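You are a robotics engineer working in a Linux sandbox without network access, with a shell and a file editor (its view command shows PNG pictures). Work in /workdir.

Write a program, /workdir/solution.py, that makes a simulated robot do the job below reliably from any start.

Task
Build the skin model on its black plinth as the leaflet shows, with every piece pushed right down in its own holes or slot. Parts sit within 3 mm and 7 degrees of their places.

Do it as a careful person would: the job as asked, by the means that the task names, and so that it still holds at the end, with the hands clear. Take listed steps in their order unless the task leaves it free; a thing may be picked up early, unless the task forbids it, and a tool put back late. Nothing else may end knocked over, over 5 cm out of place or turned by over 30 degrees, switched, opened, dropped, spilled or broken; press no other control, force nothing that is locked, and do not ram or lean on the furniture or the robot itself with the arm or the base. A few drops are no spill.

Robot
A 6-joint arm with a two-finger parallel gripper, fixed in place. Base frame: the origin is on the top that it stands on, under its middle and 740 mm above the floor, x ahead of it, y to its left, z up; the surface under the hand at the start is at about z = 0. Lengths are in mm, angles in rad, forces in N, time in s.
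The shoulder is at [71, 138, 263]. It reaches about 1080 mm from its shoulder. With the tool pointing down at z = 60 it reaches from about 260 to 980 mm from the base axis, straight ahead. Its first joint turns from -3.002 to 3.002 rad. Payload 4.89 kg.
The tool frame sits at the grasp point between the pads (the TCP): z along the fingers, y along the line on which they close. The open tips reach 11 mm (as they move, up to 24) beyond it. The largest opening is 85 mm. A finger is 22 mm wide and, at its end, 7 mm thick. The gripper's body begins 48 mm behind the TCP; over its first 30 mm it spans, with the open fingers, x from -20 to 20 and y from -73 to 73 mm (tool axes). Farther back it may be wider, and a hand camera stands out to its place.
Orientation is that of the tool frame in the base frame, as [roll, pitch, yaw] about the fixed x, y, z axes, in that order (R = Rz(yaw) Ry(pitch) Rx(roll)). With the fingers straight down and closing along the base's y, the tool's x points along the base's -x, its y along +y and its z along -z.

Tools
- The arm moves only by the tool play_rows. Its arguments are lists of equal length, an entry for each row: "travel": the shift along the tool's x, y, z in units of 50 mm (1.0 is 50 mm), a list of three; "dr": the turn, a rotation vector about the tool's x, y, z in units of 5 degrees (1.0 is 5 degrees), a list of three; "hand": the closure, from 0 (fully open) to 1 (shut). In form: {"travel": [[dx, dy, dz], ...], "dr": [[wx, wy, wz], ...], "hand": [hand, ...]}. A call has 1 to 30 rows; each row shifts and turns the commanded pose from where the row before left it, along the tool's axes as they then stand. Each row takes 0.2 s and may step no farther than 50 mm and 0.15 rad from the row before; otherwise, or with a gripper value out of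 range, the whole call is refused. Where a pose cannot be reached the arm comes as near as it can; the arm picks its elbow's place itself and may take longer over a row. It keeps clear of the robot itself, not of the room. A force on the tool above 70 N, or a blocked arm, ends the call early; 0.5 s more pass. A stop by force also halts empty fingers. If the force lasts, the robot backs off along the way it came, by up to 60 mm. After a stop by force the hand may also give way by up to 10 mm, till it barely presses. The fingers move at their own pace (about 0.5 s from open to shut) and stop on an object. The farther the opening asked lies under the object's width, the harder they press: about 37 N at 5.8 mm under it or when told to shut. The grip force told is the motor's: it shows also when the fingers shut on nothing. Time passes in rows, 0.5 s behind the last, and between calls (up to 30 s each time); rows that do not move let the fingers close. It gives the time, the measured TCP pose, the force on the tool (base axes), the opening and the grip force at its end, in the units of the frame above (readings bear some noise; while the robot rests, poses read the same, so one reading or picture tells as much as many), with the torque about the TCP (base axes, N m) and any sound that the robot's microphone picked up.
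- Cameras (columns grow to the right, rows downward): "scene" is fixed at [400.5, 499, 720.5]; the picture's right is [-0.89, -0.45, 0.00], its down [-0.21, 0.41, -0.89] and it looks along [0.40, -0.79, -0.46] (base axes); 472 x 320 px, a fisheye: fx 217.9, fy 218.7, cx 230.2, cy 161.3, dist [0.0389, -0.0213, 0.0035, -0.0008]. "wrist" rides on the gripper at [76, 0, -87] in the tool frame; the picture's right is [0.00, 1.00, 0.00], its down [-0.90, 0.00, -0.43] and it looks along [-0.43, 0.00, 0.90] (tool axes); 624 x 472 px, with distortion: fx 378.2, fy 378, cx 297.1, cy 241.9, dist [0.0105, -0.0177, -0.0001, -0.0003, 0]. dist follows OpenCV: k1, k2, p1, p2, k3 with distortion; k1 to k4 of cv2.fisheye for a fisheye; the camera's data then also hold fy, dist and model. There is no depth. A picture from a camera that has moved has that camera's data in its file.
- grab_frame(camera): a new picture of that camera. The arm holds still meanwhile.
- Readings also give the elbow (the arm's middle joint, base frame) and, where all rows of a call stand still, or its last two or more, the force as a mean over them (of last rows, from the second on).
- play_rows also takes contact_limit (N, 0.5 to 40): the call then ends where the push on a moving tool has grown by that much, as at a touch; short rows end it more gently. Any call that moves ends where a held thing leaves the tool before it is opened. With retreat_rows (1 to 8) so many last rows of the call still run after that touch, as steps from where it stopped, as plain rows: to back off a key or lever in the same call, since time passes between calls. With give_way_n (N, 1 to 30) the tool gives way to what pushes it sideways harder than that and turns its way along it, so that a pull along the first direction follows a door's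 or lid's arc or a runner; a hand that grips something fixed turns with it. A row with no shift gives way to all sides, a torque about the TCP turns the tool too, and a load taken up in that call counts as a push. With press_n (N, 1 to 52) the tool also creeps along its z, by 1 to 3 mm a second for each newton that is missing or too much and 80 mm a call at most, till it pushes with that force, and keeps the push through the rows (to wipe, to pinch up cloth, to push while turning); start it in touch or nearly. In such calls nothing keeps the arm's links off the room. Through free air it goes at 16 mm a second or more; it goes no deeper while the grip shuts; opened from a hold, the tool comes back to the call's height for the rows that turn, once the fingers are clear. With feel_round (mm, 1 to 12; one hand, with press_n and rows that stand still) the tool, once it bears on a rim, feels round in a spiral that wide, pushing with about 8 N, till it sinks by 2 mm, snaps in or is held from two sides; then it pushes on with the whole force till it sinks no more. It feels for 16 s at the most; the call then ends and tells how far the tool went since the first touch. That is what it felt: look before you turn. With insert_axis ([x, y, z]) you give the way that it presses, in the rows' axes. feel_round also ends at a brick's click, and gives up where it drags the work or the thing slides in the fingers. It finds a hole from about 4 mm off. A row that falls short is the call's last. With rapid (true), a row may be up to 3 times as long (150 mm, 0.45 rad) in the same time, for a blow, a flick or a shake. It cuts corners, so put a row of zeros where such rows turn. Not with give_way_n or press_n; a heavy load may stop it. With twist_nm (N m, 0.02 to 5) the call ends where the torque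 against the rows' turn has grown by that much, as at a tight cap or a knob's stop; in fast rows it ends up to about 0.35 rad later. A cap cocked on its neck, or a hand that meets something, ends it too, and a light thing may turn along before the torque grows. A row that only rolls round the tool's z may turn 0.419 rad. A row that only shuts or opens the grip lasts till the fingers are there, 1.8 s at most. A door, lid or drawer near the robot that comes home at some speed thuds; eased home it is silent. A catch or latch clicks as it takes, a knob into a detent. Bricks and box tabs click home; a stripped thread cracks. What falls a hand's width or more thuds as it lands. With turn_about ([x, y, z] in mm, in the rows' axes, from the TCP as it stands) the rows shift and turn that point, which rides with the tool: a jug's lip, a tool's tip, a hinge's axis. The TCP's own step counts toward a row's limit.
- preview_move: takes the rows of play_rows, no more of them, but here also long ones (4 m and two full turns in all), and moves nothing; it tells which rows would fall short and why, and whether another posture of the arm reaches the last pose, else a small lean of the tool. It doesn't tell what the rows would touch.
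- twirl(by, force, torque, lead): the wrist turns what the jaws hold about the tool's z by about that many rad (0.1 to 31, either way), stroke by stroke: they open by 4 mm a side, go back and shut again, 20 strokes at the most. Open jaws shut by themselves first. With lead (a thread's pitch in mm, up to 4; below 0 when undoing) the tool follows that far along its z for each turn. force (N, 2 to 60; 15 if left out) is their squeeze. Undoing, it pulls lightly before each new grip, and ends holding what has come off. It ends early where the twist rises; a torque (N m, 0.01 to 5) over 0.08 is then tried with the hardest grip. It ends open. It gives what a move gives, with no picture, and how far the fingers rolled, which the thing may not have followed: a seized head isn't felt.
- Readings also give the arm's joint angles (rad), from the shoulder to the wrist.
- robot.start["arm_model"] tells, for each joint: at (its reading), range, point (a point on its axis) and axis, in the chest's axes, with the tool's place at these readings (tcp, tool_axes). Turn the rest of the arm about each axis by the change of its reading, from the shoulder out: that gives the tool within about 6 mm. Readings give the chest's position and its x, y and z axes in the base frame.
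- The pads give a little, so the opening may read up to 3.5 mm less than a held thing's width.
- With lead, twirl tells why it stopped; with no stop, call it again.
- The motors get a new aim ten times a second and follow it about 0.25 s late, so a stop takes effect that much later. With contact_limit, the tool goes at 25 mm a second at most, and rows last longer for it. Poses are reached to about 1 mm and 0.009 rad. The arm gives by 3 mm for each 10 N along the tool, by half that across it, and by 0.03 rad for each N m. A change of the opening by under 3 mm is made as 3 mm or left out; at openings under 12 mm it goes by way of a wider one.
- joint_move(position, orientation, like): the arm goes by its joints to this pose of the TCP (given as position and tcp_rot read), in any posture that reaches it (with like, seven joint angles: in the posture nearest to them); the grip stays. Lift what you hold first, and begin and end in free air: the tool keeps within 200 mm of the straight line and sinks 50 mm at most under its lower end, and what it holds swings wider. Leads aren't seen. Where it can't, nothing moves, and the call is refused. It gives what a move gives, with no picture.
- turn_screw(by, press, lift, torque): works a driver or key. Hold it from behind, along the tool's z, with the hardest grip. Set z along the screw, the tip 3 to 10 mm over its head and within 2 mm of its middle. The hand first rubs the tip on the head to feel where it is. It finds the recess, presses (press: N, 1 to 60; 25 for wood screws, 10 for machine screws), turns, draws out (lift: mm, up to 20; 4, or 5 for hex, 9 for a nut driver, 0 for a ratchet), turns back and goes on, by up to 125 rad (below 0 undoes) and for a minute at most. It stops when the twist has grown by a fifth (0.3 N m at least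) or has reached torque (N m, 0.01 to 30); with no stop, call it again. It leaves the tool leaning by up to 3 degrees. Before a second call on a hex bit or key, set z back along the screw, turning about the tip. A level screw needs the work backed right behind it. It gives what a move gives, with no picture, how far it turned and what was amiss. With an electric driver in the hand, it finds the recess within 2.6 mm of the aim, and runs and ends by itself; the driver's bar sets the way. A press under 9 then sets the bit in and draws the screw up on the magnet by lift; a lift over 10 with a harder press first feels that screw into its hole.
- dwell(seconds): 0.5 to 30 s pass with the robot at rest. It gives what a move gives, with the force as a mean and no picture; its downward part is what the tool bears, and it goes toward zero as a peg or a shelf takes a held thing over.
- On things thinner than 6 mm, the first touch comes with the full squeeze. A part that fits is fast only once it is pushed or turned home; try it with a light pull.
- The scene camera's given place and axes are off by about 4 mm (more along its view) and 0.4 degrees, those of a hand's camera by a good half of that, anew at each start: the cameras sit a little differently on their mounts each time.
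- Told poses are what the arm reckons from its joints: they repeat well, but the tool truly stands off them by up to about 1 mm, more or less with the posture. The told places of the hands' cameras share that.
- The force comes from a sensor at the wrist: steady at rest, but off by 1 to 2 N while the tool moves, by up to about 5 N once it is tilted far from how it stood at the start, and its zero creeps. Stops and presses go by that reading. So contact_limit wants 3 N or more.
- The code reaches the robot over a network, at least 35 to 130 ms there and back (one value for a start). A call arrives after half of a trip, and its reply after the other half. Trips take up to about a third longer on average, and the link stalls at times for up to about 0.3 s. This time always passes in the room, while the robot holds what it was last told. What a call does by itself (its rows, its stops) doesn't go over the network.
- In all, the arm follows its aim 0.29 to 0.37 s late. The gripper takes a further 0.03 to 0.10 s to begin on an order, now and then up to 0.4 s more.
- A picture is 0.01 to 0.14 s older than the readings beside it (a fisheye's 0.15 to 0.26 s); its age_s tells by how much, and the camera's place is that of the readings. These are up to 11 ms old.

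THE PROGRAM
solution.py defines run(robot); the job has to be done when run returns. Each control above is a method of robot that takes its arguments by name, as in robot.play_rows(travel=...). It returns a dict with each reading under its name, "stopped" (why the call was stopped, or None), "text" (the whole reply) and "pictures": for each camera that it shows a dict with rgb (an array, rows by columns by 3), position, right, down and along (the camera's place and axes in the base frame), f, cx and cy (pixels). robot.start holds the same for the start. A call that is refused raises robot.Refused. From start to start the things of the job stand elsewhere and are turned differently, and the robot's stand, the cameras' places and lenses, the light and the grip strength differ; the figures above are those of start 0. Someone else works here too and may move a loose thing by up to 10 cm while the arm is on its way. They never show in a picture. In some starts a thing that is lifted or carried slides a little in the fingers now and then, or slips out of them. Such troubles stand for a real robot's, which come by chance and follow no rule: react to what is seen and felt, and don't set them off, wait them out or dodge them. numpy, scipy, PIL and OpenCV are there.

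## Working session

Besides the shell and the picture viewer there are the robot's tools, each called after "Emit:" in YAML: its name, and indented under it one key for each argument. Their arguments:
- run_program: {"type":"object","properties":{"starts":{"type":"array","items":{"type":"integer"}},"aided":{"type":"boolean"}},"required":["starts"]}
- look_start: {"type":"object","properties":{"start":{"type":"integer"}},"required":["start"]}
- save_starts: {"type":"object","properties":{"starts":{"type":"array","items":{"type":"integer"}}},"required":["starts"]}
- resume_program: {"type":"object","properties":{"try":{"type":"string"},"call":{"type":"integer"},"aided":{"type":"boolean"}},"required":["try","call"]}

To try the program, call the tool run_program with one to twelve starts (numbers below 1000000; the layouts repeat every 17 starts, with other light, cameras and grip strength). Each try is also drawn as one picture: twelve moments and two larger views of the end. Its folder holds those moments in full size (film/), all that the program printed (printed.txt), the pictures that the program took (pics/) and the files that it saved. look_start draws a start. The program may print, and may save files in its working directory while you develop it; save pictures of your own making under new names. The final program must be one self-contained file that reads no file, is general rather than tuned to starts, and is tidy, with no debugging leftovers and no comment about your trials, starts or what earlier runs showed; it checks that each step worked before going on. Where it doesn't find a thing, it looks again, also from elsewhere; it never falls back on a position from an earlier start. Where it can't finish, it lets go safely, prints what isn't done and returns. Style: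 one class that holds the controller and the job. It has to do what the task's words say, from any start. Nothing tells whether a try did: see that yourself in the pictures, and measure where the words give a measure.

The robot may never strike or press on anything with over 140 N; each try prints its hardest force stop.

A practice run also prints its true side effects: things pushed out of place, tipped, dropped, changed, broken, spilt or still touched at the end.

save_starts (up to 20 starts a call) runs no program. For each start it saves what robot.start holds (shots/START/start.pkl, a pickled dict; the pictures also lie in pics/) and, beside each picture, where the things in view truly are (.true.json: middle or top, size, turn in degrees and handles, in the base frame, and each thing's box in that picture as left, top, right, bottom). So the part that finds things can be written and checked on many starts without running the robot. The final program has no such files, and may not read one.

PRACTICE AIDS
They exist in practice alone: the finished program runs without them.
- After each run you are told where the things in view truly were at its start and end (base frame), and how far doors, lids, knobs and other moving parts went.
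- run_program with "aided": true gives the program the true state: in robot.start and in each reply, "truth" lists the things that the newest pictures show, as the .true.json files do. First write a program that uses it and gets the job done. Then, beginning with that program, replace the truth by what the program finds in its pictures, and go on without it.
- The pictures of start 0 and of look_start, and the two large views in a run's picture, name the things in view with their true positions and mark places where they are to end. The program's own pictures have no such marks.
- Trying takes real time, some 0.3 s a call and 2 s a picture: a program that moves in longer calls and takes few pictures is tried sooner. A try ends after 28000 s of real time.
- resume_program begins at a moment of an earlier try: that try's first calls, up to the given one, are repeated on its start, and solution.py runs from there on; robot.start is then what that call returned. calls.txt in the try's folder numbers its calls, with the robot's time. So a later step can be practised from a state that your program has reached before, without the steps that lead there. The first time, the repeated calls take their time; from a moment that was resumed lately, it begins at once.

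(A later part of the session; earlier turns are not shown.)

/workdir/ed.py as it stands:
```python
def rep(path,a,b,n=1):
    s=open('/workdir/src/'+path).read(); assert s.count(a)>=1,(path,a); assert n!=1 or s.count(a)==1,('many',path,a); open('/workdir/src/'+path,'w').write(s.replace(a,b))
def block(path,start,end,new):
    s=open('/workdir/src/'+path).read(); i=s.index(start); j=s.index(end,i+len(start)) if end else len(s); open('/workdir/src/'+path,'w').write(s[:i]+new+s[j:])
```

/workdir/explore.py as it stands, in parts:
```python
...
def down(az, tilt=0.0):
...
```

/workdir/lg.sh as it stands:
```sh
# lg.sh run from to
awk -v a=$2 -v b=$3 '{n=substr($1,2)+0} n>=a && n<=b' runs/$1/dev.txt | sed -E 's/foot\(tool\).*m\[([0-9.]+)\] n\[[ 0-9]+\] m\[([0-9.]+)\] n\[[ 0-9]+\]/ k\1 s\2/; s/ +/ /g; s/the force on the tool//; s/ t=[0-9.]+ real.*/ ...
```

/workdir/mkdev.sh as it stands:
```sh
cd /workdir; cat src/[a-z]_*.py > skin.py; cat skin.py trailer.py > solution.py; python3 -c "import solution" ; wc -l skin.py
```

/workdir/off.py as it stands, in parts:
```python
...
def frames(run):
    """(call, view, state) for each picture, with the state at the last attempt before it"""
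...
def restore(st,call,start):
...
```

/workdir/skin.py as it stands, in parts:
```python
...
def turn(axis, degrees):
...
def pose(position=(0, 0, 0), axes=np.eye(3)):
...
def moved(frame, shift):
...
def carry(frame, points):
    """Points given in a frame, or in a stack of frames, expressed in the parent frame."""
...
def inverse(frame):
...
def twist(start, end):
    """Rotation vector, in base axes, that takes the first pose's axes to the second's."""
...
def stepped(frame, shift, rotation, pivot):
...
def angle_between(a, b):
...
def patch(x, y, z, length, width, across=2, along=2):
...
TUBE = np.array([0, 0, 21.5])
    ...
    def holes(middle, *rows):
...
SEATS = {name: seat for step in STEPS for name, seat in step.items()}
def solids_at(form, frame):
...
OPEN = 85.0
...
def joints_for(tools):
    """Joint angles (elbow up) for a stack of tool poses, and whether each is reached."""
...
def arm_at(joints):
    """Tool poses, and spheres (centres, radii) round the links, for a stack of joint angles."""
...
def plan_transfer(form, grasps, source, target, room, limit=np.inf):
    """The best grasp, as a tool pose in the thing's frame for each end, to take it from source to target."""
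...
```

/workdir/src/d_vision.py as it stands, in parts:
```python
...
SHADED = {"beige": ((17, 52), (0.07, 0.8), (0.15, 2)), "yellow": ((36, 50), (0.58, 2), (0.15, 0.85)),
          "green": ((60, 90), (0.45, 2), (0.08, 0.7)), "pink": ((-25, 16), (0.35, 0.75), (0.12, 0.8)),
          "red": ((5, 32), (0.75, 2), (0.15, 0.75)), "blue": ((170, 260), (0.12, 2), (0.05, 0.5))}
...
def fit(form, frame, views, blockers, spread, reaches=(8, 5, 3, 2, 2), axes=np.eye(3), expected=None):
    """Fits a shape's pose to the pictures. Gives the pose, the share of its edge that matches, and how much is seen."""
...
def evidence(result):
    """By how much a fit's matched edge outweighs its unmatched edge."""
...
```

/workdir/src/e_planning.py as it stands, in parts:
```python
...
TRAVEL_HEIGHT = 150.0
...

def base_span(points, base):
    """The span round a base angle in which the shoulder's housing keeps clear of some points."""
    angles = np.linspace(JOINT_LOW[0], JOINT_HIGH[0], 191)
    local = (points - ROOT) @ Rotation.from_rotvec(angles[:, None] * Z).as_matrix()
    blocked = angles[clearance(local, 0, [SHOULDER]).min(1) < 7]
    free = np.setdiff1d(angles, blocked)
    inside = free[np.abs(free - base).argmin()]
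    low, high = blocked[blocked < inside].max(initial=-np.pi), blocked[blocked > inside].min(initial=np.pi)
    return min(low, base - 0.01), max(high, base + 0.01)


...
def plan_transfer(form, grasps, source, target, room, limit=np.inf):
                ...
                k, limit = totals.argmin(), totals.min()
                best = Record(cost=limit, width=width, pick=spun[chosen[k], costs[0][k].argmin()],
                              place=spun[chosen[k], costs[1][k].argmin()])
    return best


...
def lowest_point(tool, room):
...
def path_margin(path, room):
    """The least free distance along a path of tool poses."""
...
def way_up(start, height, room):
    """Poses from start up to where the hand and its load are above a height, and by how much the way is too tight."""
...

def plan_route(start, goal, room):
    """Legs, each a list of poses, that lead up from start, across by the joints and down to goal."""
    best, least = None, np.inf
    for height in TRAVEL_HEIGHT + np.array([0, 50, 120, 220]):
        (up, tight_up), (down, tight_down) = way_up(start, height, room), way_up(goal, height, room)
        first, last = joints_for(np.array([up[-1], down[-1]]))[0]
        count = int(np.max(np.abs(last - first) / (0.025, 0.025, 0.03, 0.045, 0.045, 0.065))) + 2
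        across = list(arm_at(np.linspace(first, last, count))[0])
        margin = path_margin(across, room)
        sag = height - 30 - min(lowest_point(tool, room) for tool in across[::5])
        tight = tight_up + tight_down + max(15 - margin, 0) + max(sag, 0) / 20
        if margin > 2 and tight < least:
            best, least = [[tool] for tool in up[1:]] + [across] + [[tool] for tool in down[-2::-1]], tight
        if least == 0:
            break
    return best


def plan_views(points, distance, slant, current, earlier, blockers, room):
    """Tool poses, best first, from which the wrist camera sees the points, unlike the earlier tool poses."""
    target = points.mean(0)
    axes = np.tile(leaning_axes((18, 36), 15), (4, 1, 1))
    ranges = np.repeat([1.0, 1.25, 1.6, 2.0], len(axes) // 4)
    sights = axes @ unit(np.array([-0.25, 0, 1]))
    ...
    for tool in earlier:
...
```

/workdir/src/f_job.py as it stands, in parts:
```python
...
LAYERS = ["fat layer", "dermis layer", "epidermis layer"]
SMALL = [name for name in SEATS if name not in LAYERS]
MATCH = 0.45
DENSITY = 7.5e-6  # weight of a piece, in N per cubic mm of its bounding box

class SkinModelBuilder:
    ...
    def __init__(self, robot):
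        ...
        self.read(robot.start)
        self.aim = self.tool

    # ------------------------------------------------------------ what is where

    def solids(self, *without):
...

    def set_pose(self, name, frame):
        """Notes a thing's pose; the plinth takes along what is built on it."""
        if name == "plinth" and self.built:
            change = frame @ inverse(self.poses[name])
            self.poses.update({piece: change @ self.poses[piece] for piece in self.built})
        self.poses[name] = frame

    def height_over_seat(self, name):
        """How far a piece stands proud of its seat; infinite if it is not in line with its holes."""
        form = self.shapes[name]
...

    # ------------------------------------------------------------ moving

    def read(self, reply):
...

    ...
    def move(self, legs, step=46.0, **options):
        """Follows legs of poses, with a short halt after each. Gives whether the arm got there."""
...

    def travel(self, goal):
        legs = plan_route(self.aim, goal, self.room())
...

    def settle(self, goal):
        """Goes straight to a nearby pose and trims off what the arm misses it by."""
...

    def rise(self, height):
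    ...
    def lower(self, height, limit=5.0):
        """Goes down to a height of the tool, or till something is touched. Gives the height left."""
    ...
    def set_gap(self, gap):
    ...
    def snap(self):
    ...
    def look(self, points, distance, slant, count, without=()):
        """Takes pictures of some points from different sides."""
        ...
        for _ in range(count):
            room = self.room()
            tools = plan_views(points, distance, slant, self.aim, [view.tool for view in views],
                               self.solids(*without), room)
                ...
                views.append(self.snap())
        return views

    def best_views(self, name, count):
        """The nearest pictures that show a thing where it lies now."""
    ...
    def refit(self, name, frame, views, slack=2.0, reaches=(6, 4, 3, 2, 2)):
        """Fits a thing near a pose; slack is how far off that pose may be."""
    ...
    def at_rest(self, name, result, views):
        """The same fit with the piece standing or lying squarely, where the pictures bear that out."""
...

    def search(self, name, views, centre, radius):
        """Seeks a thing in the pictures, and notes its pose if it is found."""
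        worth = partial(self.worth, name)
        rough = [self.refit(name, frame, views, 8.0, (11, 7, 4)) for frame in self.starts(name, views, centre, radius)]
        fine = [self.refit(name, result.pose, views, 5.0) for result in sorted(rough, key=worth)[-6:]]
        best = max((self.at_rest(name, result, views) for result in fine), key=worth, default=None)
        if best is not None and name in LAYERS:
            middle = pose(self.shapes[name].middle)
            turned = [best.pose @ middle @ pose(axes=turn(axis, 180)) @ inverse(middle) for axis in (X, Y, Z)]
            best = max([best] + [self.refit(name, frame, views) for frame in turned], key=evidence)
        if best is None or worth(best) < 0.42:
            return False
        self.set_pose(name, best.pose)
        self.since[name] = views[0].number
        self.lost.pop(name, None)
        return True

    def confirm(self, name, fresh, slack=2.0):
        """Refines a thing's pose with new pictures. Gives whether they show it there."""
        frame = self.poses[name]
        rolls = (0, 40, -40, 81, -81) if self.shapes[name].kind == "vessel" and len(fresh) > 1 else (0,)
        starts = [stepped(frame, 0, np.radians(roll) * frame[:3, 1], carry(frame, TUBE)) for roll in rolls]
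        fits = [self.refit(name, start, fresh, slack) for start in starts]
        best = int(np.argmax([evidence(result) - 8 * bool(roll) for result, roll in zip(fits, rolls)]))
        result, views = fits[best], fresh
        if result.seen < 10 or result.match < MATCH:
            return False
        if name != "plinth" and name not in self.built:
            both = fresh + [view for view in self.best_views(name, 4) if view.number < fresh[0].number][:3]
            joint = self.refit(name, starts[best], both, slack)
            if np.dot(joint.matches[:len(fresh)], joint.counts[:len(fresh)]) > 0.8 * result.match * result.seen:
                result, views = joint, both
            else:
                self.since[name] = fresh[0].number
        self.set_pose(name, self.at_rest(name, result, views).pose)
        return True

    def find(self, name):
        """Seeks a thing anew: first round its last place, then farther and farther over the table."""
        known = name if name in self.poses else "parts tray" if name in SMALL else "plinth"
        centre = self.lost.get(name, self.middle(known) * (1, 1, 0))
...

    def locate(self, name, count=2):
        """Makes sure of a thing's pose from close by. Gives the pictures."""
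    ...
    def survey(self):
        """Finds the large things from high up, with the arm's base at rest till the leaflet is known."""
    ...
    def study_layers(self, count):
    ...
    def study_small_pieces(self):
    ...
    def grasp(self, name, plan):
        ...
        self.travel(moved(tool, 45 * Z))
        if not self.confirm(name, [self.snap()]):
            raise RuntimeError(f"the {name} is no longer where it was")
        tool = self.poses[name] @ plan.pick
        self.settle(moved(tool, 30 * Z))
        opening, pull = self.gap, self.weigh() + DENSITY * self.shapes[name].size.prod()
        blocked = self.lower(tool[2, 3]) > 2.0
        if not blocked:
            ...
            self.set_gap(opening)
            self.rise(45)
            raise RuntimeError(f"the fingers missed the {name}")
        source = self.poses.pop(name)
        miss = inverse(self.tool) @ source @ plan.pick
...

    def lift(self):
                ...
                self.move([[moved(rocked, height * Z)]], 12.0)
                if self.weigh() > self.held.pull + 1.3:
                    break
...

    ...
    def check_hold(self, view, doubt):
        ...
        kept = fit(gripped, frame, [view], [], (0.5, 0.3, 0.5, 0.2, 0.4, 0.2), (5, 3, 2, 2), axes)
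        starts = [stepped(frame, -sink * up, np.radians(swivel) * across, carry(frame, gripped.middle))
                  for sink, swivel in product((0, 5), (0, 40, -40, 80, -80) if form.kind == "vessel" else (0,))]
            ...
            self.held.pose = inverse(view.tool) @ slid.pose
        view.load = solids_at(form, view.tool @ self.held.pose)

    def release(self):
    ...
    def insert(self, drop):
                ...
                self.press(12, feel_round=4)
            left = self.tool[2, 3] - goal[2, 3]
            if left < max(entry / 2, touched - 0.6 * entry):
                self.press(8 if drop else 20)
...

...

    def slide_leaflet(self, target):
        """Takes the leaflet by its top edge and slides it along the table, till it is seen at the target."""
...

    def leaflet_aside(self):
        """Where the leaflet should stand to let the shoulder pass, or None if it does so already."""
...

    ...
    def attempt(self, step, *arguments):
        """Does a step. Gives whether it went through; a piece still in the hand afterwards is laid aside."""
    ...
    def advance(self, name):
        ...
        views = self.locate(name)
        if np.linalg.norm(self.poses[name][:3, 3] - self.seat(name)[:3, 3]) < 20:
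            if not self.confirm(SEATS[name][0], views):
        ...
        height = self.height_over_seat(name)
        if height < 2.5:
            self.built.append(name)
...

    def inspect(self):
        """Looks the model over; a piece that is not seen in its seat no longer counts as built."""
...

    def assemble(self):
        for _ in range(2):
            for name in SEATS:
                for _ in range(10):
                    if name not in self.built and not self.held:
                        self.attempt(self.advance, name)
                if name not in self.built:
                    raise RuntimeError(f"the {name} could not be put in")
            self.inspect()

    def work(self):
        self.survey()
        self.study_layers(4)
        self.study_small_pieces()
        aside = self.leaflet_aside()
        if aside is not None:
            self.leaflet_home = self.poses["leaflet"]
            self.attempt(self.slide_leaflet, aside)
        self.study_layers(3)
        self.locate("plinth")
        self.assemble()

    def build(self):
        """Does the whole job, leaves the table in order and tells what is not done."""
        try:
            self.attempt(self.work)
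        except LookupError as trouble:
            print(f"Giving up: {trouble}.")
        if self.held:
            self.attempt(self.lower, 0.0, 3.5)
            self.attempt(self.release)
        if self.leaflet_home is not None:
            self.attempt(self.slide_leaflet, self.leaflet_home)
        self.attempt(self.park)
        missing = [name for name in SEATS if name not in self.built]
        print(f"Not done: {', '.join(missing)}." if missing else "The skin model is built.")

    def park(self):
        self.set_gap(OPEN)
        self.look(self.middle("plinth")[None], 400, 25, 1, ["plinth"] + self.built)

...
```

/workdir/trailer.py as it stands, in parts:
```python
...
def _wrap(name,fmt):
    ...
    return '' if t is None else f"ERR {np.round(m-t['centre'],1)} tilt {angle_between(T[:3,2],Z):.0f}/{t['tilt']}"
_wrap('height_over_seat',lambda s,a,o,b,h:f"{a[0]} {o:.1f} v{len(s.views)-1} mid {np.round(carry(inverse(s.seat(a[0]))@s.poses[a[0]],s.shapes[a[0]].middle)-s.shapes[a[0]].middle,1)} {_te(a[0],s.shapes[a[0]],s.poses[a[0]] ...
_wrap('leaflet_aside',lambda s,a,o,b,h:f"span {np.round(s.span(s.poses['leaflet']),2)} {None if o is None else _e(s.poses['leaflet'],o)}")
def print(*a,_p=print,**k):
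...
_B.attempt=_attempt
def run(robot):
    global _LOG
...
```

```bash
cd /workdir && cp -r src src_019 && cat > p20.py <<'EOF'
from ed import *
# 1 route
block('e_planning.py','def plan_route(','def plan_views(','''def plan_route(start, goal, room):
    """Legs, each a list of poses, that lead up from start, across by the joints and down to goal."""
    best, least = None, np.inf
    for height in TRAVEL_HEIGHT + np.array([0, 50, 120, 220]):
        (up, tight_up), (down, tight_down) = way_up(start, height, room), way_up(goal, height, room)
        first, last = joints_for(np.array([up[-1], down[-1]]))[0]
        for bow in (0, 0.25, 0.5):
            count = int(np.max(np.abs(last - first) / (0.025, 0.025, 0.03, 0.045, 0.045, 0.065)) + 80 * bow) + 2
            stretch = bow * np.sin(np.linspace(0, np.pi, count))[:, None] * (0, 1, -1, 0, 0, 0)
            across = list(arm_at(np.linspace(first, last, count) + stretch)[0])
            margin = path_margin(across, room)
            if np.isfinite(margin):
                break
        sag = height - 30 - min(lowest_point(tool, room) for tool in across[::5])
        tight = tight_up + tight_down + max(15 - margin, 0) + max(sag, 0) / 20
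        if margin > 2 and tight < least:
            best, least = [[tool] for tool in up[1:]] + [across] + [[tool] for tool in down[-2::-1]], tight
        if least == 0:
            break
    return best


''')
rep('e_planning.py','''best = Record(cost=limit, width=width, pick=spun[chosen[k], costs[0][k].argmin()],
                              place=spun[chosen[k], costs[1][k].argmin()])''','''best = Record(cost=limit, width=width, number=chosen[k], pick=spun[chosen[k], costs[0][k].argmin()],
                              place=spun[chosen[k], costs[1][k].argmin()])''')
rep('e_planning.py','''def base_span(''','''def shun(grasps, number):
    """Makes a grasp that has failed, and those like it, dearer."""
    unlike = (grasps.tools - grasps.tools[number])[:, :3] / (0.4, 0.4, 0.4, 5)
    grasps.costs += 2 * np.exp(-np.sum(unlike ** 2, (1, 2)))


def base_span(''')
# 3 colours
rep('d_vision.py','"pink": ((-25, 16), (0.35, 0.75), (0.12, 0.8))','"pink": ((-25, 20), (0.35, 2), (0.1, 0.8))')
f='f_job.py'
rep(f,'MATCH = 0.45\n','')
rep(f,'''        self.aim = self.tool

    # ------------------------------------------------------------ what is where''','''        self.aim = self.last_stop = self.tool

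    # ------------------------------------------------------------ what is where''')
block(f,'    def height_over_seat(','    # ------------------------------------------------------------ moving','')
block(f,'    def travel(','    def settle(','''    def reach(self, goals):
        """Goes to the first of some poses that has a free way. Gives whether the arm got there."""
        room = self.room()
        if np.isinf(path_margin([self.aim], room)):
            self.move([[self.last_stop]], 7.0, contact_limit=10)
        legs = next(filter(None, (plan_route(self.aim, goal, room) for goal in goals)), None)
        if legs is None or not self.move(legs):
            return False
        self.last_stop = legs[-1][-1]
        return True

    def travel(self, goal):
        if not self.reach([goal]):
            raise RuntimeError("the arm's way is not free")

''')
block(f,'''            room = self.room()
            tools = plan_views(''','''        return views

    def best_views''','''            earlier = [view.tool for view in views]
            if self.reach(plan_views(points, distance, slant, self.aim, earlier, self.solids(*without), self.room())):
                views.append(self.snap())
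''')
block(f,'    def search(','    def find(','''    def search(self, name, views, centre, radius):
        """Seeks a thing in the pictures, and notes its pose if it is found."""
        worth, strayed = partial(self.worth, name), name in SEATS and name in self.since
        rough = [self.refit(name, frame, views, 8.0, (11, 7, 4)) for frame in self.starts(name, views, centre, radius)]
        fine = [self.refit(name, result.pose, views, 5.0) for result in sorted(rough, key=worth)[-6:]]
        best = max((self.at_rest(name, result, views) for result in fine), key=worth, default=None)
        if best is not None and name in LAYERS and strayed:
            middle = pose(self.shapes[name].middle)
            turned = [best.pose @ middle @ pose(axes=turn(axis, 180)) @ inverse(middle) for axis in (X, Y, Z)]
            best = max([best] + [self.refit(name, frame, views) for frame in turned],
                       key=lambda result: evidence(result) + 8 * result.pose[2, 2])
        if best is None or worth(best) < (0.48 if strayed else 0.36):
            return False
        self.set_pose(name, best.pose)
        self.since[name] = views[0].number
        self.lost.pop(name, None)
        return True

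    def confirm(self, name, fresh, slack=2.0):
        """Refines a thing's pose with new pictures. Gives whether they show it there."""
        frame = self.poses[name]
        rolls = (0, 40, -40, 81, -81) if self.shapes[name].kind == "vessel" and len(fresh) > 1 else (0,)
        starts = [stepped(frame, 0, np.radians(roll) * frame[:3, 1], carry(frame, TUBE)) for roll in rolls]
        fits = [self.refit(name, start, fresh, slack) for start in starts]
        best = int(np.argmax([evidence(result) - 8 * bool(roll) for result, roll in zip(fits, rolls)]))
        result, views = fits[best], fresh
        if result.seen < 10 or result.match < (0.55 if name in SEATS else 0.45):
            return False
        if name != "plinth" and name not in self.built:
            both = fresh + [view for view in self.best_views(name, 4) if view.number < fresh[0].number][:3]
            joint = self.refit(name, starts[best], both, slack)
            if np.dot(joint.matches[:len(fresh)], joint.counts[:len(fresh)]) > 0.8 * result.match * result.seen:
                result, views = joint, both
            else:
                self.since[name] = fresh[0].number
        self.set_pose(name, self.at_rest(name, result, views).pose)
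        return True

    def height_over_seat(self, name, views):
        """How far the pictures show a piece proud of its seat; infinite if it does not stand in line with its holes."""
        form, seat, blockers = self.shapes[name], self.seat(name), self.solids(name)
        offset = self.middle(name) - carry(seat, form.middle)
        if np.linalg.norm(offset[:2]) > 20:
            return np.inf
        spread = (2, 2, 4, 0.5, 0.5, 0.1 if form.symmetry > 2 else 1.5)
        upright = max((fit(form, moved(seat, shift), views, blockers, spread) for shift in (0 * Z, offset)),
                      key=evidence)
        free = self.refit(name, self.poses[name], views)
        miss = (upright.pose - seat)[:3, 3]
        self.debug = (upright, free, miss)
        if upright.match < 0.55 or evidence(upright) < 0.6 * evidence(free) or np.hypot(*miss[:2]) > 6 or miss[2] < -5:
            return np.inf
        self.poses[name] = upright.pose
        return miss[2]

''')
rep(f,'''        if not self.confirm(name, [self.snap()]):
            raise RuntimeError(f"the {name} is no longer where it was")
        tool = self.poses[name] @ plan.pick
''','''        planned, seen = tool, self.confirm(name, [self.snap()])
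        tool = self.poses[name] @ plan.pick
        if not seen or np.linalg.norm((tool - planned)[:3, 3]) > 4 or np.linalg.norm(twist(tool, planned)) > 0.14:
            raise RuntimeError(f"the {name} does not lie as it seemed to")
''')
rep(f,'blocked = self.lower(tool[2, 3]) > 2.0','blocked = self.lower(tool[2, 3]) > (4 if name in LAYERS else 2)')
rep(f,'''            self.rise(45)
            raise RuntimeError(f"the fingers missed the {name}")''','''            self.rise(45)
            shun(self.grasps[name], plan.number)
            raise RuntimeError(f"the fingers missed the {name}")''')
rep(f,'self.held.pull + 1.3','self.held.pull + 2')
block(f,'''        starts = [stepped(frame, -sink * up''','''        view.load = solids_at(form, view.tool @ self.held.pose)''','''        slips = list(product((0, 5), (0, 40, -40, 80, -80) if form.kind == "vessel" else (0,)))
        starts = [stepped(frame, -sink * up, np.radians(roll) * across, carry(frame, gripped.middle))
                  for sink, roll in slips]
        fits = [fit(gripped, start, [view], [], (0.6, 0.3, 5, 0.2, 5, 0.2), (16, 10, 6, 4, 3, 2, 2), axes)
                for start in starts]
        slid = fits[np.argmax([evidence(result) - 8 * bool(roll) for result, (_, roll) in zip(fits, slips)])]
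        gain = (evidence(slid) - evidence(kept)) / max(slid.seen, kept.seen, 1)
        if gain > (0.15 if doubt else 0.28) and slid.match > (0.75 if form.small else 0.65):
            self.held.pose = inverse(view.tool) @ slid.pose
''')
rep(f,'''            left = self.tool[2, 3] - goal[2, 3]
            if left < max(entry / 2, touched - 0.6 * entry):''','''            miss = (self.tool - goal)[:3, 3]
            if miss[2] < max(entry / 2, touched - 0.6 * entry) and np.hypot(*miss[:2]) < 7:''')
EOF
python3 p20.py && grep -n "height_over_seat\|MATCH" src/*.py; cat t36.py; sed -n 1,40p t35.py
```

```text
src/f_job.py:289:    def height_over_seat(self, name, views):
src/f_job.py:625:        height = self.height_over_seat(name)
src/f_job.py:648:        self.built = [name for name in self.built if self.confirm(name, views) and self.height_over_seat(name) < 2.5]
from off import *
import sys,skin
cases=pickle.load(open('holds.pkl','rb')); b=stater('018_start1'); F=[]; f0=skin.fit
def f1(*a,**k): F.append(f0(*a,**k)); return F[-1]
skin.fit=f1
for run,c,n,held,v,t in cases:
    b.held=Record(name=n,pose=held.copy()); form=b.shapes[n]; F.clear(); b.check_hold(v,len(sys.argv)>1); k,s=F[0],max(F[1:],key=evidence)
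    e0,e1=[carry(v.tool@h,form.middle)-t['centre'] for h in (held,b.held.pose)]; t0,t1=[angle_between((v.tool@h)[:3,2],Z) for h in (held,b.held.pose)]; tt=t['tilt']
    if np.linalg.norm(e0-e1)>.01 or np.linalg.norm(e0)>2.6 or abs(t0-tt)>6 or k.match<.5: print(run,c,n,np.round(e0,1),'->',np.round(e1,1) if np.linalg.norm(e0-e1)>.01 else '=',f"tilt {t0:.0f}->{t1:.0f}/{tt} k{k.match:.2f} n{k.seen:.0f} s{s.match:.2f} n{s.seen:.0f}")
    if (run,c) in (('26',529),('4',443)):
        print(np.round(sample(cv2.cvtColor(smooth(v),cv2.COLOR_RGB2HSV),project(v,carry(v.tool@held,[(x,y,z) for y in (-3,3) for x,z in ((15,30),(15,17),(0,3),(15,10))]))[None])[0],2).tolist())
    v.maps.clear()
# cases for check_hold: (run, call, name, held pose, view, truth)
from off import *
import glob,re
cases=[]
for run in sorted(glob.glob('runs/01[89]_*')):
    run=run[5:]
    if run[-2:] in ('17','32'): continue
    V,st,s0=frames(run); L=dev.load('runs/'+run); b=restore(st,0,s0); txt=open(f'runs/{run}/dev.txt').read(); held=None
    for m in re.finditer(r'\[(\d+)\] (grasp|check_hold) (.*?) (gap|ERR)',txt):
        c,n=int(m[1]),m[3]
        if n not in SEATS: continue
        if m[2]=='grasp':
            k=max(k for k in st if k<c); s=st[k]; b.poses=dict(s['poses']); b.built=s['built']; b.views=V; held=None
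            vs=[v for v in V if k<v.call<c][-3:]; form=b.shapes[n]
            line=[l for l in txt[:m.start()].split('\n') if f'confirm {n} True' in l][-1]; mid=np.array(re.search(r'\[([^\]]*)\] yaw',line)[1].split(),float)
            if n not in b.poses or np.linalg.norm(b.middle(n)-mid)>5: continue
            r=b.at_rest(n,b.refit(n,b.poses[n],vs),vs); src=moved(r.pose,mid-carry(r.pose,form.middle)); tool=tool_of(L[c][2])
            spins=np.array([flat(0,0,0,360*k/form.symmetry) for k in range(form.symmetry)]); G=(spins@b.grasps[n].tools[:,None]).reshape(-1,4,4); D=inverse(tool)@src@G
            pick=G[(np.linalg.norm(D[:,:3,3],axis=1)+50*np.linalg.norm(D[:,:3,:3]-np.eye(3),axis=(1,2))).argmin()]
            miss=inverse(tool)@src@pick; miss=pose(miss[:3,3]*(1,0,1),turn(Y,np.degrees(twist(np.eye(4),miss)[1]))); held=miss@inverse(pick)
        elif held is not None:
            v=[v for v in V if v.call<=c][-1]; mid=carry(v.tool@held,b.shapes[n].middle)
            t=min(v.truth,key=lambda t:np.linalg.norm(t['centre']-mid)); v.maps.clear()
            if np.linalg.norm(t['centre']-mid)<12: cases.append((run[9:],c,n,held,v,t))
pickle.dump(cases,open('holds.pkl','wb')); print(len(cases))
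```

```bash
cd /workdir && cat > p21.py <<'EOF'
from ed import *
f='f_job.py'
block(f,'    def set_pose(','    # ------------------------------------------------------------ moving','''    def set_pose(self, name, frame):
        """Notes a thing's pose; the plinth and what is built on it move as one."""
        model = ["plinth"] + self.built
        if self.built and name in model and name not in SMALL:
            change = frame @ inverse(self.poses[name])
            self.poses.update({piece: change @ self.poses[piece] for piece in model})
        self.poses[name] = frame

''')
rep(f,'''        fits = [self.refit(name, start, fresh, slack) for start in starts]
        best = int(np.argmax([evidence(result) - 8 * bool(roll) for result, roll in zip(fits, rolls)]))
''','''        starts.append(self.refit(name, frame, fresh, 5.0, (14, 9, 6)).pose)
        fits = [self.refit(name, start, fresh, slack) for start in starts]
        best = int(np.argmax([evidence(result) - 8 * bool(number) for number, result in enumerate(fits)]))
''')
block(f,'''        if np.linalg.norm(self.poses[name][:3, 3] - self.seat(name)[:3, 3]) < 20:''','''        if height < 2.5:''','''        near = np.linalg.norm((self.poses[name] - self.seat(name))[:3, 3]) < 25
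        if near and not self.confirm(SEATS[name][0], views):
            self.locate("plinth")
        height = self.height_over_seat(name, views)
''')
block(f,'    def inspect(','def run(robot)','''    def assemble(self):
        """Puts in what is missing, in the leaflet's order."""
        for name in SEATS:
            for _ in range(10):
                if name not in self.built and not self.held:
                    self.attempt(self.advance, name)
            if name not in self.built:
                raise RuntimeError(f"the {name} could not be put in")

    def inspect(self):
        """Looks the model over; a small piece that is not seen in its seat no longer counts as built."""
        points = carry(self.poses["plinth"], patch(0, 0, 70, 240, 90, 2, 4))
        views = self.look(points, 300, 35, 3, ["plinth"] + self.built)
        if not (views and self.confirm("plinth", views, 4.0)):
            views = self.locate("plinth", 3)
        self.built = [name for name in self.built if name in LAYERS or self.height_over_seat(name, views) < 2.5]

    def work(self):
        self.survey()
        self.study_layers(4)
        self.study_small_pieces()
        aside = self.leaflet_aside()
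        if aside is not None:
            self.leaflet_home = self.poses["leaflet"]
            self.slide_leaflet(aside)
        self.study_layers(3)
        self.locate("plinth")
        self.assemble()
        self.inspect()
        self.assemble()

    def let_go(self):
        if self.held:
            self.lower(0.0, 3.5)
            self.release()

    def return_leaflet(self):
        if self.leaflet_home is not None and not self.slide_leaflet(self.leaflet_home):
            print("Not done: the leaflet is not back in its place.")

    def park(self):
        self.set_gap(OPEN)
        self.look(self.middle("plinth")[None], 400, 25, 1, ["plinth"] + self.built)

    def build(self):
        """Does the whole job, leaves the table in order and tells what is not done."""
        for step in (self.work, self.let_go, self.return_leaflet, self.park):
            try:
                self.attempt(step)
            except LookupError as trouble:
                print(f"Giving up: {trouble}.")
        missing = [name for name in SEATS if name not in self.built]
        print(f"Not done: {', '.join(missing)}." if missing else "The skin model is built.")


''')
block(f,'    def slide_leaflet(','    def leaflet_aside(','''    def push_leaflet(self, target):
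        """Takes the leaflet by its top edge and slides it along the table toward a target."""
        source = self.poses["leaflet"]
        plan = plan_transfer(self.shapes["leaflet"], self.grasps["leaflet"], source, target, self.room("leaflet"))
        if plan is None:
            raise RuntimeError("the leaflet cannot be grasped")
        shun(self.grasps["leaflet"], plan.number)
        tool = source @ plan.pick
        self.set_gap(40)
        self.travel(tool @ pose(-50 * Z))
        if self.move([[tool]], 5.0, contact_limit=5):
            self.set_gap(0)
            self.move([[moved(self.aim, (target - source)[:3, 3] * (1, 1, 0))]], 5.0, contact_limit=8)
            self.set_gap(40)
            self.poses["leaflet"], self.since["leaflet"] = self.tool @ inverse(plan.pick), len(self.views)
        self.move([[self.aim @ pose(-50 * Z)]], 15.0)

    def slide_leaflet(self, target):
        """Moves the leaflet till it is seen at a target. Gives whether it is."""
        for _ in range(5):
            self.attempt(self.locate, "leaflet")
            if np.linalg.norm((target - self.poses["leaflet"])[:2, 3]) < 8:
                return True
            self.attempt(self.push_leaflet, target)
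        return False

''')
# dev trailer
t=open('trailer.py').read()
t=t.replace('''_wrap('height_over_seat',lambda s,a,o,b,h:f"{a[0]} {o:.1f} v{len(s.views)-1} mid''','''_wrap('height_over_seat',lambda s,a,o,b,h:None if np.linalg.norm((b[a[0]]-s.seat(a[0]))[:2,3])>60 else f"{a[0]} {o:.1f} v{len(s.views)-1} m {[round(r.match,2) for r in _last[-3:]]} n {_last[-2].seen:.0f} mid''')
open('trailer.py','w').write(t)
EOF
python3 p21.py && sh mkdev.sh && cat > t45.py <<'EOF'
# seat test benchmark: replay the look after each release at the seat
from off import *
import glob,re,sys
rows=[]
for run in sys.argv[1:]:
    V,st,s0=frames(run); txt=open(f'runs/{run}/dev.txt').read()
    for k,s in sorted(st.items()):
        if not s['step'].startswith('advance'): continue
        n=s['step'][8:]; b=restore(st,k,s0)
        if n not in b.poses or np.linalg.norm((b.poses[n]-b.seat(n))[:2,3])>25: continue
        vs=[v for v in V if k<v.call<k+12][:2]
        if len(vs)<2: continue
        b.views=V[:vs[-1].number+1]; b.since[n]=vs[0].number
        ok=b.confirm(n,vs); okc=b.confirm(SEATS[n][0],vs); P=dict(b.poses); out=[]
        form=b.shapes[n]; t=min(vs[-1].truth,key=lambda t:np.linalg.norm(t['centre']-b.middle(n))) if vs[-1].truth else None
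        ft=angle_between(b.poses[n][:3,2],Z); b.debug=None
        h=b.height_over_seat(n,vs)
        if b.debug is None: print(run[4:],k,n,'far'); continue
        u,f,m=b.debug
        print(f"{run[9:]} {k} {n:15s} {int(ok)}{int(okc)} h {h:4.1f} miss {np.round(m,1)} up {u.match:.2f}/{evidence(u):.0f} free {f.match:.2f}/{evidence(f):.0f} ft {ft:.0f} n {u.seen:.0f} | true z {t and t['centre'][2]} tilt {t and t['tilt']}",flush=True)
        for v in V: v.maps.clear()
EOF
(python3 t45.py 019_start19 019_start20 019_start22 018_start1 018_start11 018_start12 018_start13 018_start14 > o45a.txt 2>&1 &); python3 t45.py 019_start24 019_start26 019_start27 018_start15 018_start16 018_start4 018_start6 018_start8 > o45b.txt 2>&1; sleep 20; wc -l o45?.txt; cat o45a.txt o45b.txt | awk '{h=$0; sub(/.* h +/,"",h); split(h,a," "); u=$0; sub(/.* up /,"",u); split(u,b,"/"); if (a[1]=="inf"|| a[1]+0>1.3|| a[1]+0<-1.5 || b[1]+0<0.68 || $0 !~ / 11 h/) print}'
```

```text
1675 skin.py
  121 o45a.txt
  118 o45b.txt
  239 total
19 399 second hair     11 h -2.0 miss [-0.8 -0.2 -2. ] up 0.93/30 free 0.93/31 ft 1 n 62 | true z 101.0 tilt 0
12 344 first hair      11 h  1.6 miss [-0.7 -0.   1.6] up 0.91/37 free 0.91/36 ft 1 n 79 | true z 101.0 tilt 0
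24 251 vein            11 h -1.8 miss [ 0.9 -1.1 -1.8] up 0.80/53 free 0.79/40 ft 1 n 154 | true z 51.0 tilt 0
24 348 nerve ending    11 h -1.1 miss [-0.5 -0.2 -1.1] up 0.66/17 free 0.67/17 ft 0 n 79 | true z 96.0 tilt 0
24 379 sweat gland     11 h  2.4 miss [0.1 0.6 2.4] up 0.87/32 free 0.87/32 ft 0 n 77 | true z 95.0 tilt 0
26 405 first hair      11 h -1.9 miss [-0.   0.2 -1.9] up 0.89/29 free 0.87/28 ft 1 n 67 | true z 101.0 tilt 0
26 473 third hair      11 h -1.6 miss [ 0.1  0.6 -1.6] up 0.89/28 free 0.91/30 ft 1 n 64 | true z 101.0 tilt 0
26 540 dermis tab      01 h  inf miss [10.9  5.   1.8] up 0.51/8 free 0.50/7 ft 1 n 141 | true z 28.0 tilt 65
26 555 dermis tab      01 h  inf miss [ 0.2  0.4 -1.2] up 0.09/-42 free 0.14/-42 ft 6 n 116 | true z 21.0 tilt 90
27 454 first hair      11 h -2.1 miss [-1.  -0.5 -2.1] up 0.90/27 free 0.90/26 ft 2 n 60 | true z 101.0 tilt 0
27 520 third hair      11 h -1.7 miss [ 0.1  0.3 -1.7] up 0.92/29 free 0.92/29 ft 0 n 62 | true z 101.0 tilt 0
4 321 sweat gland     11 h  1.6 miss [-0.9 -0.7  1.6] up 0.92/35 free 0.93/35 ft 0 n 74 | true z 95.0 tilt 0
6 186 vein            10 h -0.5 miss [-3.5 -4.8 -0.5] up 0.93/69 free 0.92/67 ft 0 n 144 | true z 51.0 tilt 0
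6 526 artery          10 h  2.6 miss [1.5 2.4 2.6] up 0.94/53 free 0.94/61 ft 0 n 109 | true z 51.0 tilt 0
6 541 artery          10 h  3.5 miss [0.2 1.7 3.5] up 0.93/52 free 0.90/60 ft 0 n 109 | true z 51.0 tilt 0
6 556 artery          10 h  2.6 miss [0.2 1.5 2.6] up 0.95/54 free 0.92/65 ft 0 n 109 | true z 51.0 tilt 0
```

```bash
cd /workdir && wc -l src/*.py && grep -n "self.debug" src/*.py; grep "^6 " o45b.txt | head -20; sh lg.sh 018_start6 160 190 200 | tail -30
```

```text
   93 src/a_geometry.py
  261 src/b_shapes.py
   93 src/c_arm.py
  290 src/d_vision.py
  231 src/e_planning.py
  707 src/f_job.py
 1675 total
src/f_job.py:302:        self.debug = (upright, free, miss)
6 71 fat layer       11 h  0.3 miss [-0.3  0.4  0.3] up 0.97/126 free 0.97/127 ft 0 n 244 | true z 33.0 tilt 0
6 97 dermis layer    11 h  0.4 miss [-0.6  0.3  0.4] up 0.91/160 free 0.91/160 ft 0 n 345 | true z 68.0 tilt 0
6 135 epidermis layer 11 h  0.4 miss [-0.4 -0.2  0.4] up 0.87/145 free 0.86/142 ft 0 n 348 | true z 95.0 tilt 0
6 160 artery          11 h -0.4 miss [ 0.1  0.1 -0.4] up 0.93/52 free 0.94/59 ft 0 n 108 | true z 51.0 tilt 0
6 186 vein            10 h -0.5 miss [-3.5 -4.8 -0.5] up 0.93/69 free 0.92/67 ft 0 n 144 | true z 51.0 tilt 0
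6 210 vein            11 h  0.3 miss [ 0.2 -0.4  0.3] up 0.93/67 free 0.97/66 ft 2 n 140 | true z 51.0 tilt 0
6 245 mole            11 h  0.3 miss [-0.1 -0.3  0.3] up 1.00/33 free 1.00/33 ft 0 n 61 | true z 103.0 tilt 0
6 294 oil gland       11 h  0.1 miss [ 0.1 -1.   0.1] up 0.77/23 free 0.76/23 ft 0 n 73 | true z 94.0 tilt 0
6 318 nerve ending    11 h -1.1 miss [ 0.2 -1.1 -1.1] up 0.68/14 free 0.70/15 ft 0 n 59 | true z 96.0 tilt 0
6 345 sweat gland     11 h  0.6 miss [ 0.2 -0.8  0.6] up 0.94/36 free 0.95/36 ft 0 n 73 | true z 95.0 tilt 0
6 371 first hair      11 h -0.5 miss [-0.6 -0.4 -0.5] up 0.96/38 free 0.96/38 ft 0 n 75 | true z 101.0 tilt 0
6 395 second hair     11 h -0.2 miss [-0.5 -0.4 -0.2] up 0.92/36 free 0.93/35 ft 0 n 75 | true z 101.0 tilt 0
6 423 third hair      11 h  0.2 miss [-0.5 -0.1  0.2] up 0.95/37 free 0.95/37 ft 0 n 74 | true z 101.0 tilt 0
6 449 epidermis tab   11 h  0.1 miss [0.1 0.5 0.1] up 0.68/25 free 0.62/19 ft 1 n 111 | true z 36.0 tilt 0
6 473 dermis tab      11 h  0.1 miss [ 0.4 -0.3  0.1] up 0.93/59 free 0.93/59 ft 0 n 123 | true z 36.0 tilt 0
6 498 fat tab         11 h  0.3 miss [0.3 0.3 0.3] up 0.87/52 free 0.87/52 ft 1 n 125 | true z 36.0 tilt 0
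6 508 fat layer       11 h -0.7 miss [-0.6 -1.4 -0.7] up 0.76/22 free 0.68/20 ft 0 n 71 | true z 33.0 tilt 0
6 512 artery          11 h  0.0 miss [-2.2  0.9  0. ] up 0.94/68 free 0.96/67 ft 0 n 140 | true z 51.0 tilt 0
6 526 artery          10 h  2.6 miss [1.5 2.4 2.6] up 0.94/53 free 0.94/61 ft 0 n 109 | true z 51.0 tilt 0
6 541 artery          10 h  3.5 miss [0.2 1.7 3.5] up 0.93/52 free 0.90/60 ft 0 n 109 | true z 51.0 tilt 0
[160] release artery d[-0.16 0.01 0.96] r[-0.21 0.06 0.12] 
[164] confirm artery True v46 [488.1 2.8 50.2] yaw 166.4 tilt 0.0 d[ 0.1 -0.06 -1.29] r[ 0.2 -0.06 0.16] m[0.93 0.89] n[55 54] 
[164] confirm fat layer True v46 [560.9 -15.2 33.2] yaw 166.1 tilt 0.0 d[ 0. -0.05 -0.01] r[-0. 0. 0.01] m[0.94 0.93] n[72 51] 
[164] height_over_seat artery -0.3 v46 mid [-0.1 -0. -0.3] ERR [-0.9 -0.2 -0.8] tilt 0/0
[168] confirm vein True v48 [895.2 180.5 18.6] yaw 30.7 tilt 30.6 d[-0.65 -0.02 0.34] r[0.3 2.22 0.11] m[0.96 0.79 0.84 0.95] n[60 89 42 55] 
[168] height_over_seat vein inf v48 mid [-385.5 -270.2 -32. ] ERR [-0.8 -0.5 -0.4] tilt 31/26
[172] confirm vein True v49 [895.3 180.5 18.6] yaw 30.3 tilt 29.4 d[ 0.34 -0.03 0.09] r[-0.11 -1.22 -0.32] m[0.97 0.95 0.8 0.86] n[90 59 88 41] 
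[173] settle [-0.31 0.38 0.77] [-0.26 0.09 -0.18] 
[174] lower left 0.5 F [-1.1 0.4 -0.5] 
[175] grasp vein gap 53.9 lean 1 cost 2.0 tool [-8.4 0. 36.1] yaw -0.0 tilt 150.0 (10s)
[178] check_hold vein ERR [ 0.4 0.2 -0.3] tilt 0/4 -> ERR [ 0.4 0.2 -0.3] tilt 0/4 v50 gap 53.9 k0.98 s0.99 slid [-1.3 -0. 1.2] -1.4 
[178] confirm fat layer True v50 [561. -15.2 33.3] yaw 166.1 tilt 0.0 d[-0.1 -0.05 0.08] r[ 0. -0. -0.01] m[0.97] n[31] 
[179] settle [ 0.35 -0.07 1.1 ] [-0.05 0.13 0.05] 
[180] rows {'contact_limit': 6.0} z 83.9 F [1.0, -0.6, -0.5] gap 53.9 | row 5:  changed by [ 0.2 0.1 -7.3]
[180] lower left 12.8 F [ 1. -0.6 -0.5] (3s)
[181] rows {'press_n': 12, 'feel_round': 4} z 72.6 F [11.2, 3.4, 6.1] gap 53.9 | [ -2.5 -4.6 -11.3]
[183] rows {'press_n': 20} z 72.0 F [6.3, 0.6, 18.2] gap 53.9 | [ 0.2 -0.2 -0.7]
[186] release vein d[ 2.14 5.86 -0.77] r[ 0.77 -0.17 0.33] (9s)
[190] confirm vein True v52 [452.8 5.9 50.1] yaw 167.3 tilt 0.0 d[-0.03 -0.29 0.3 ] r[-0.77 0.18 0.85] m[0.97 0.92] n[77 67] 
[190] confirm fat layer True v52 [559.2 -14.2 33. ] yaw 167.2 tilt 0.0 d[ 1.97 -0.48 -0.32] r[-0. 0. 1.06] m[0.56 0.43] n[49 24] 
[190] height_over_seat vein inf v52 mid [ 0.2 4. -0.2] ERR [-0.2 -0.1 -0.9] tilt 0/0
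```

```bash
cd /workdir && cat > t46.py <<'EOF'
from off import *
import sys
for run in sys.argv[1:]:
    V,st,s0=frames(run)
    for k,s in sorted(st.items()):
        if not s['step'].startswith('advance'): continue
        n=s['step'][8:]; b=restore(st,k,s0)
        if n not in b.poses or np.linalg.norm((b.poses[n]-b.seat(n))[:2,3])>25: continue
        vs=[v for v in V if k<v.call<k+12][:2]
        if len(vs)<2: continue
        b.views=V[:vs[-1].number+1]; b.since[n]=vs[0].number
        ok=b.confirm(n,vs); okc=b.confirm(SEATS[n][0],vs); P=b.poses[n]; seat=b.seat(n); out=[]
        for d in ((0,0,-4),(0,0,-12),(0,9,0),(9,0,0)):
            b.poses[n]=P; b.seat=lambda n: seat@pose(d); out.append(b.height_over_seat(n,vs))
        if not (2.5<out[0]<6 and 10<out[1]<14 and np.isinf(out[2:]).all()): print(run[9:],k,n,np.round(out,1),flush=True)
        for v in V: v.maps.clear()
EOF
(python3 t46.py 019_start19 019_start20 > o46a.txt 2>&1 &); python3 t46.py 019_start24 019_start27 ; sleep 10; cat o46a.txt
```

```text
24 251 vein [ 2.2 10.2  inf  inf]
24 379 sweat gland [ 6.4 14.4  inf  inf]
24 443 second hair [3.9 9.  inf inf]
27 454 first hair [1.9 9.9 inf inf]
27 520 third hair [2.3 9.5 inf inf]
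19 399 second hair [ 1.9 10.   inf  inf]
20 447 third hair [3.4 9.4 inf inf]
```

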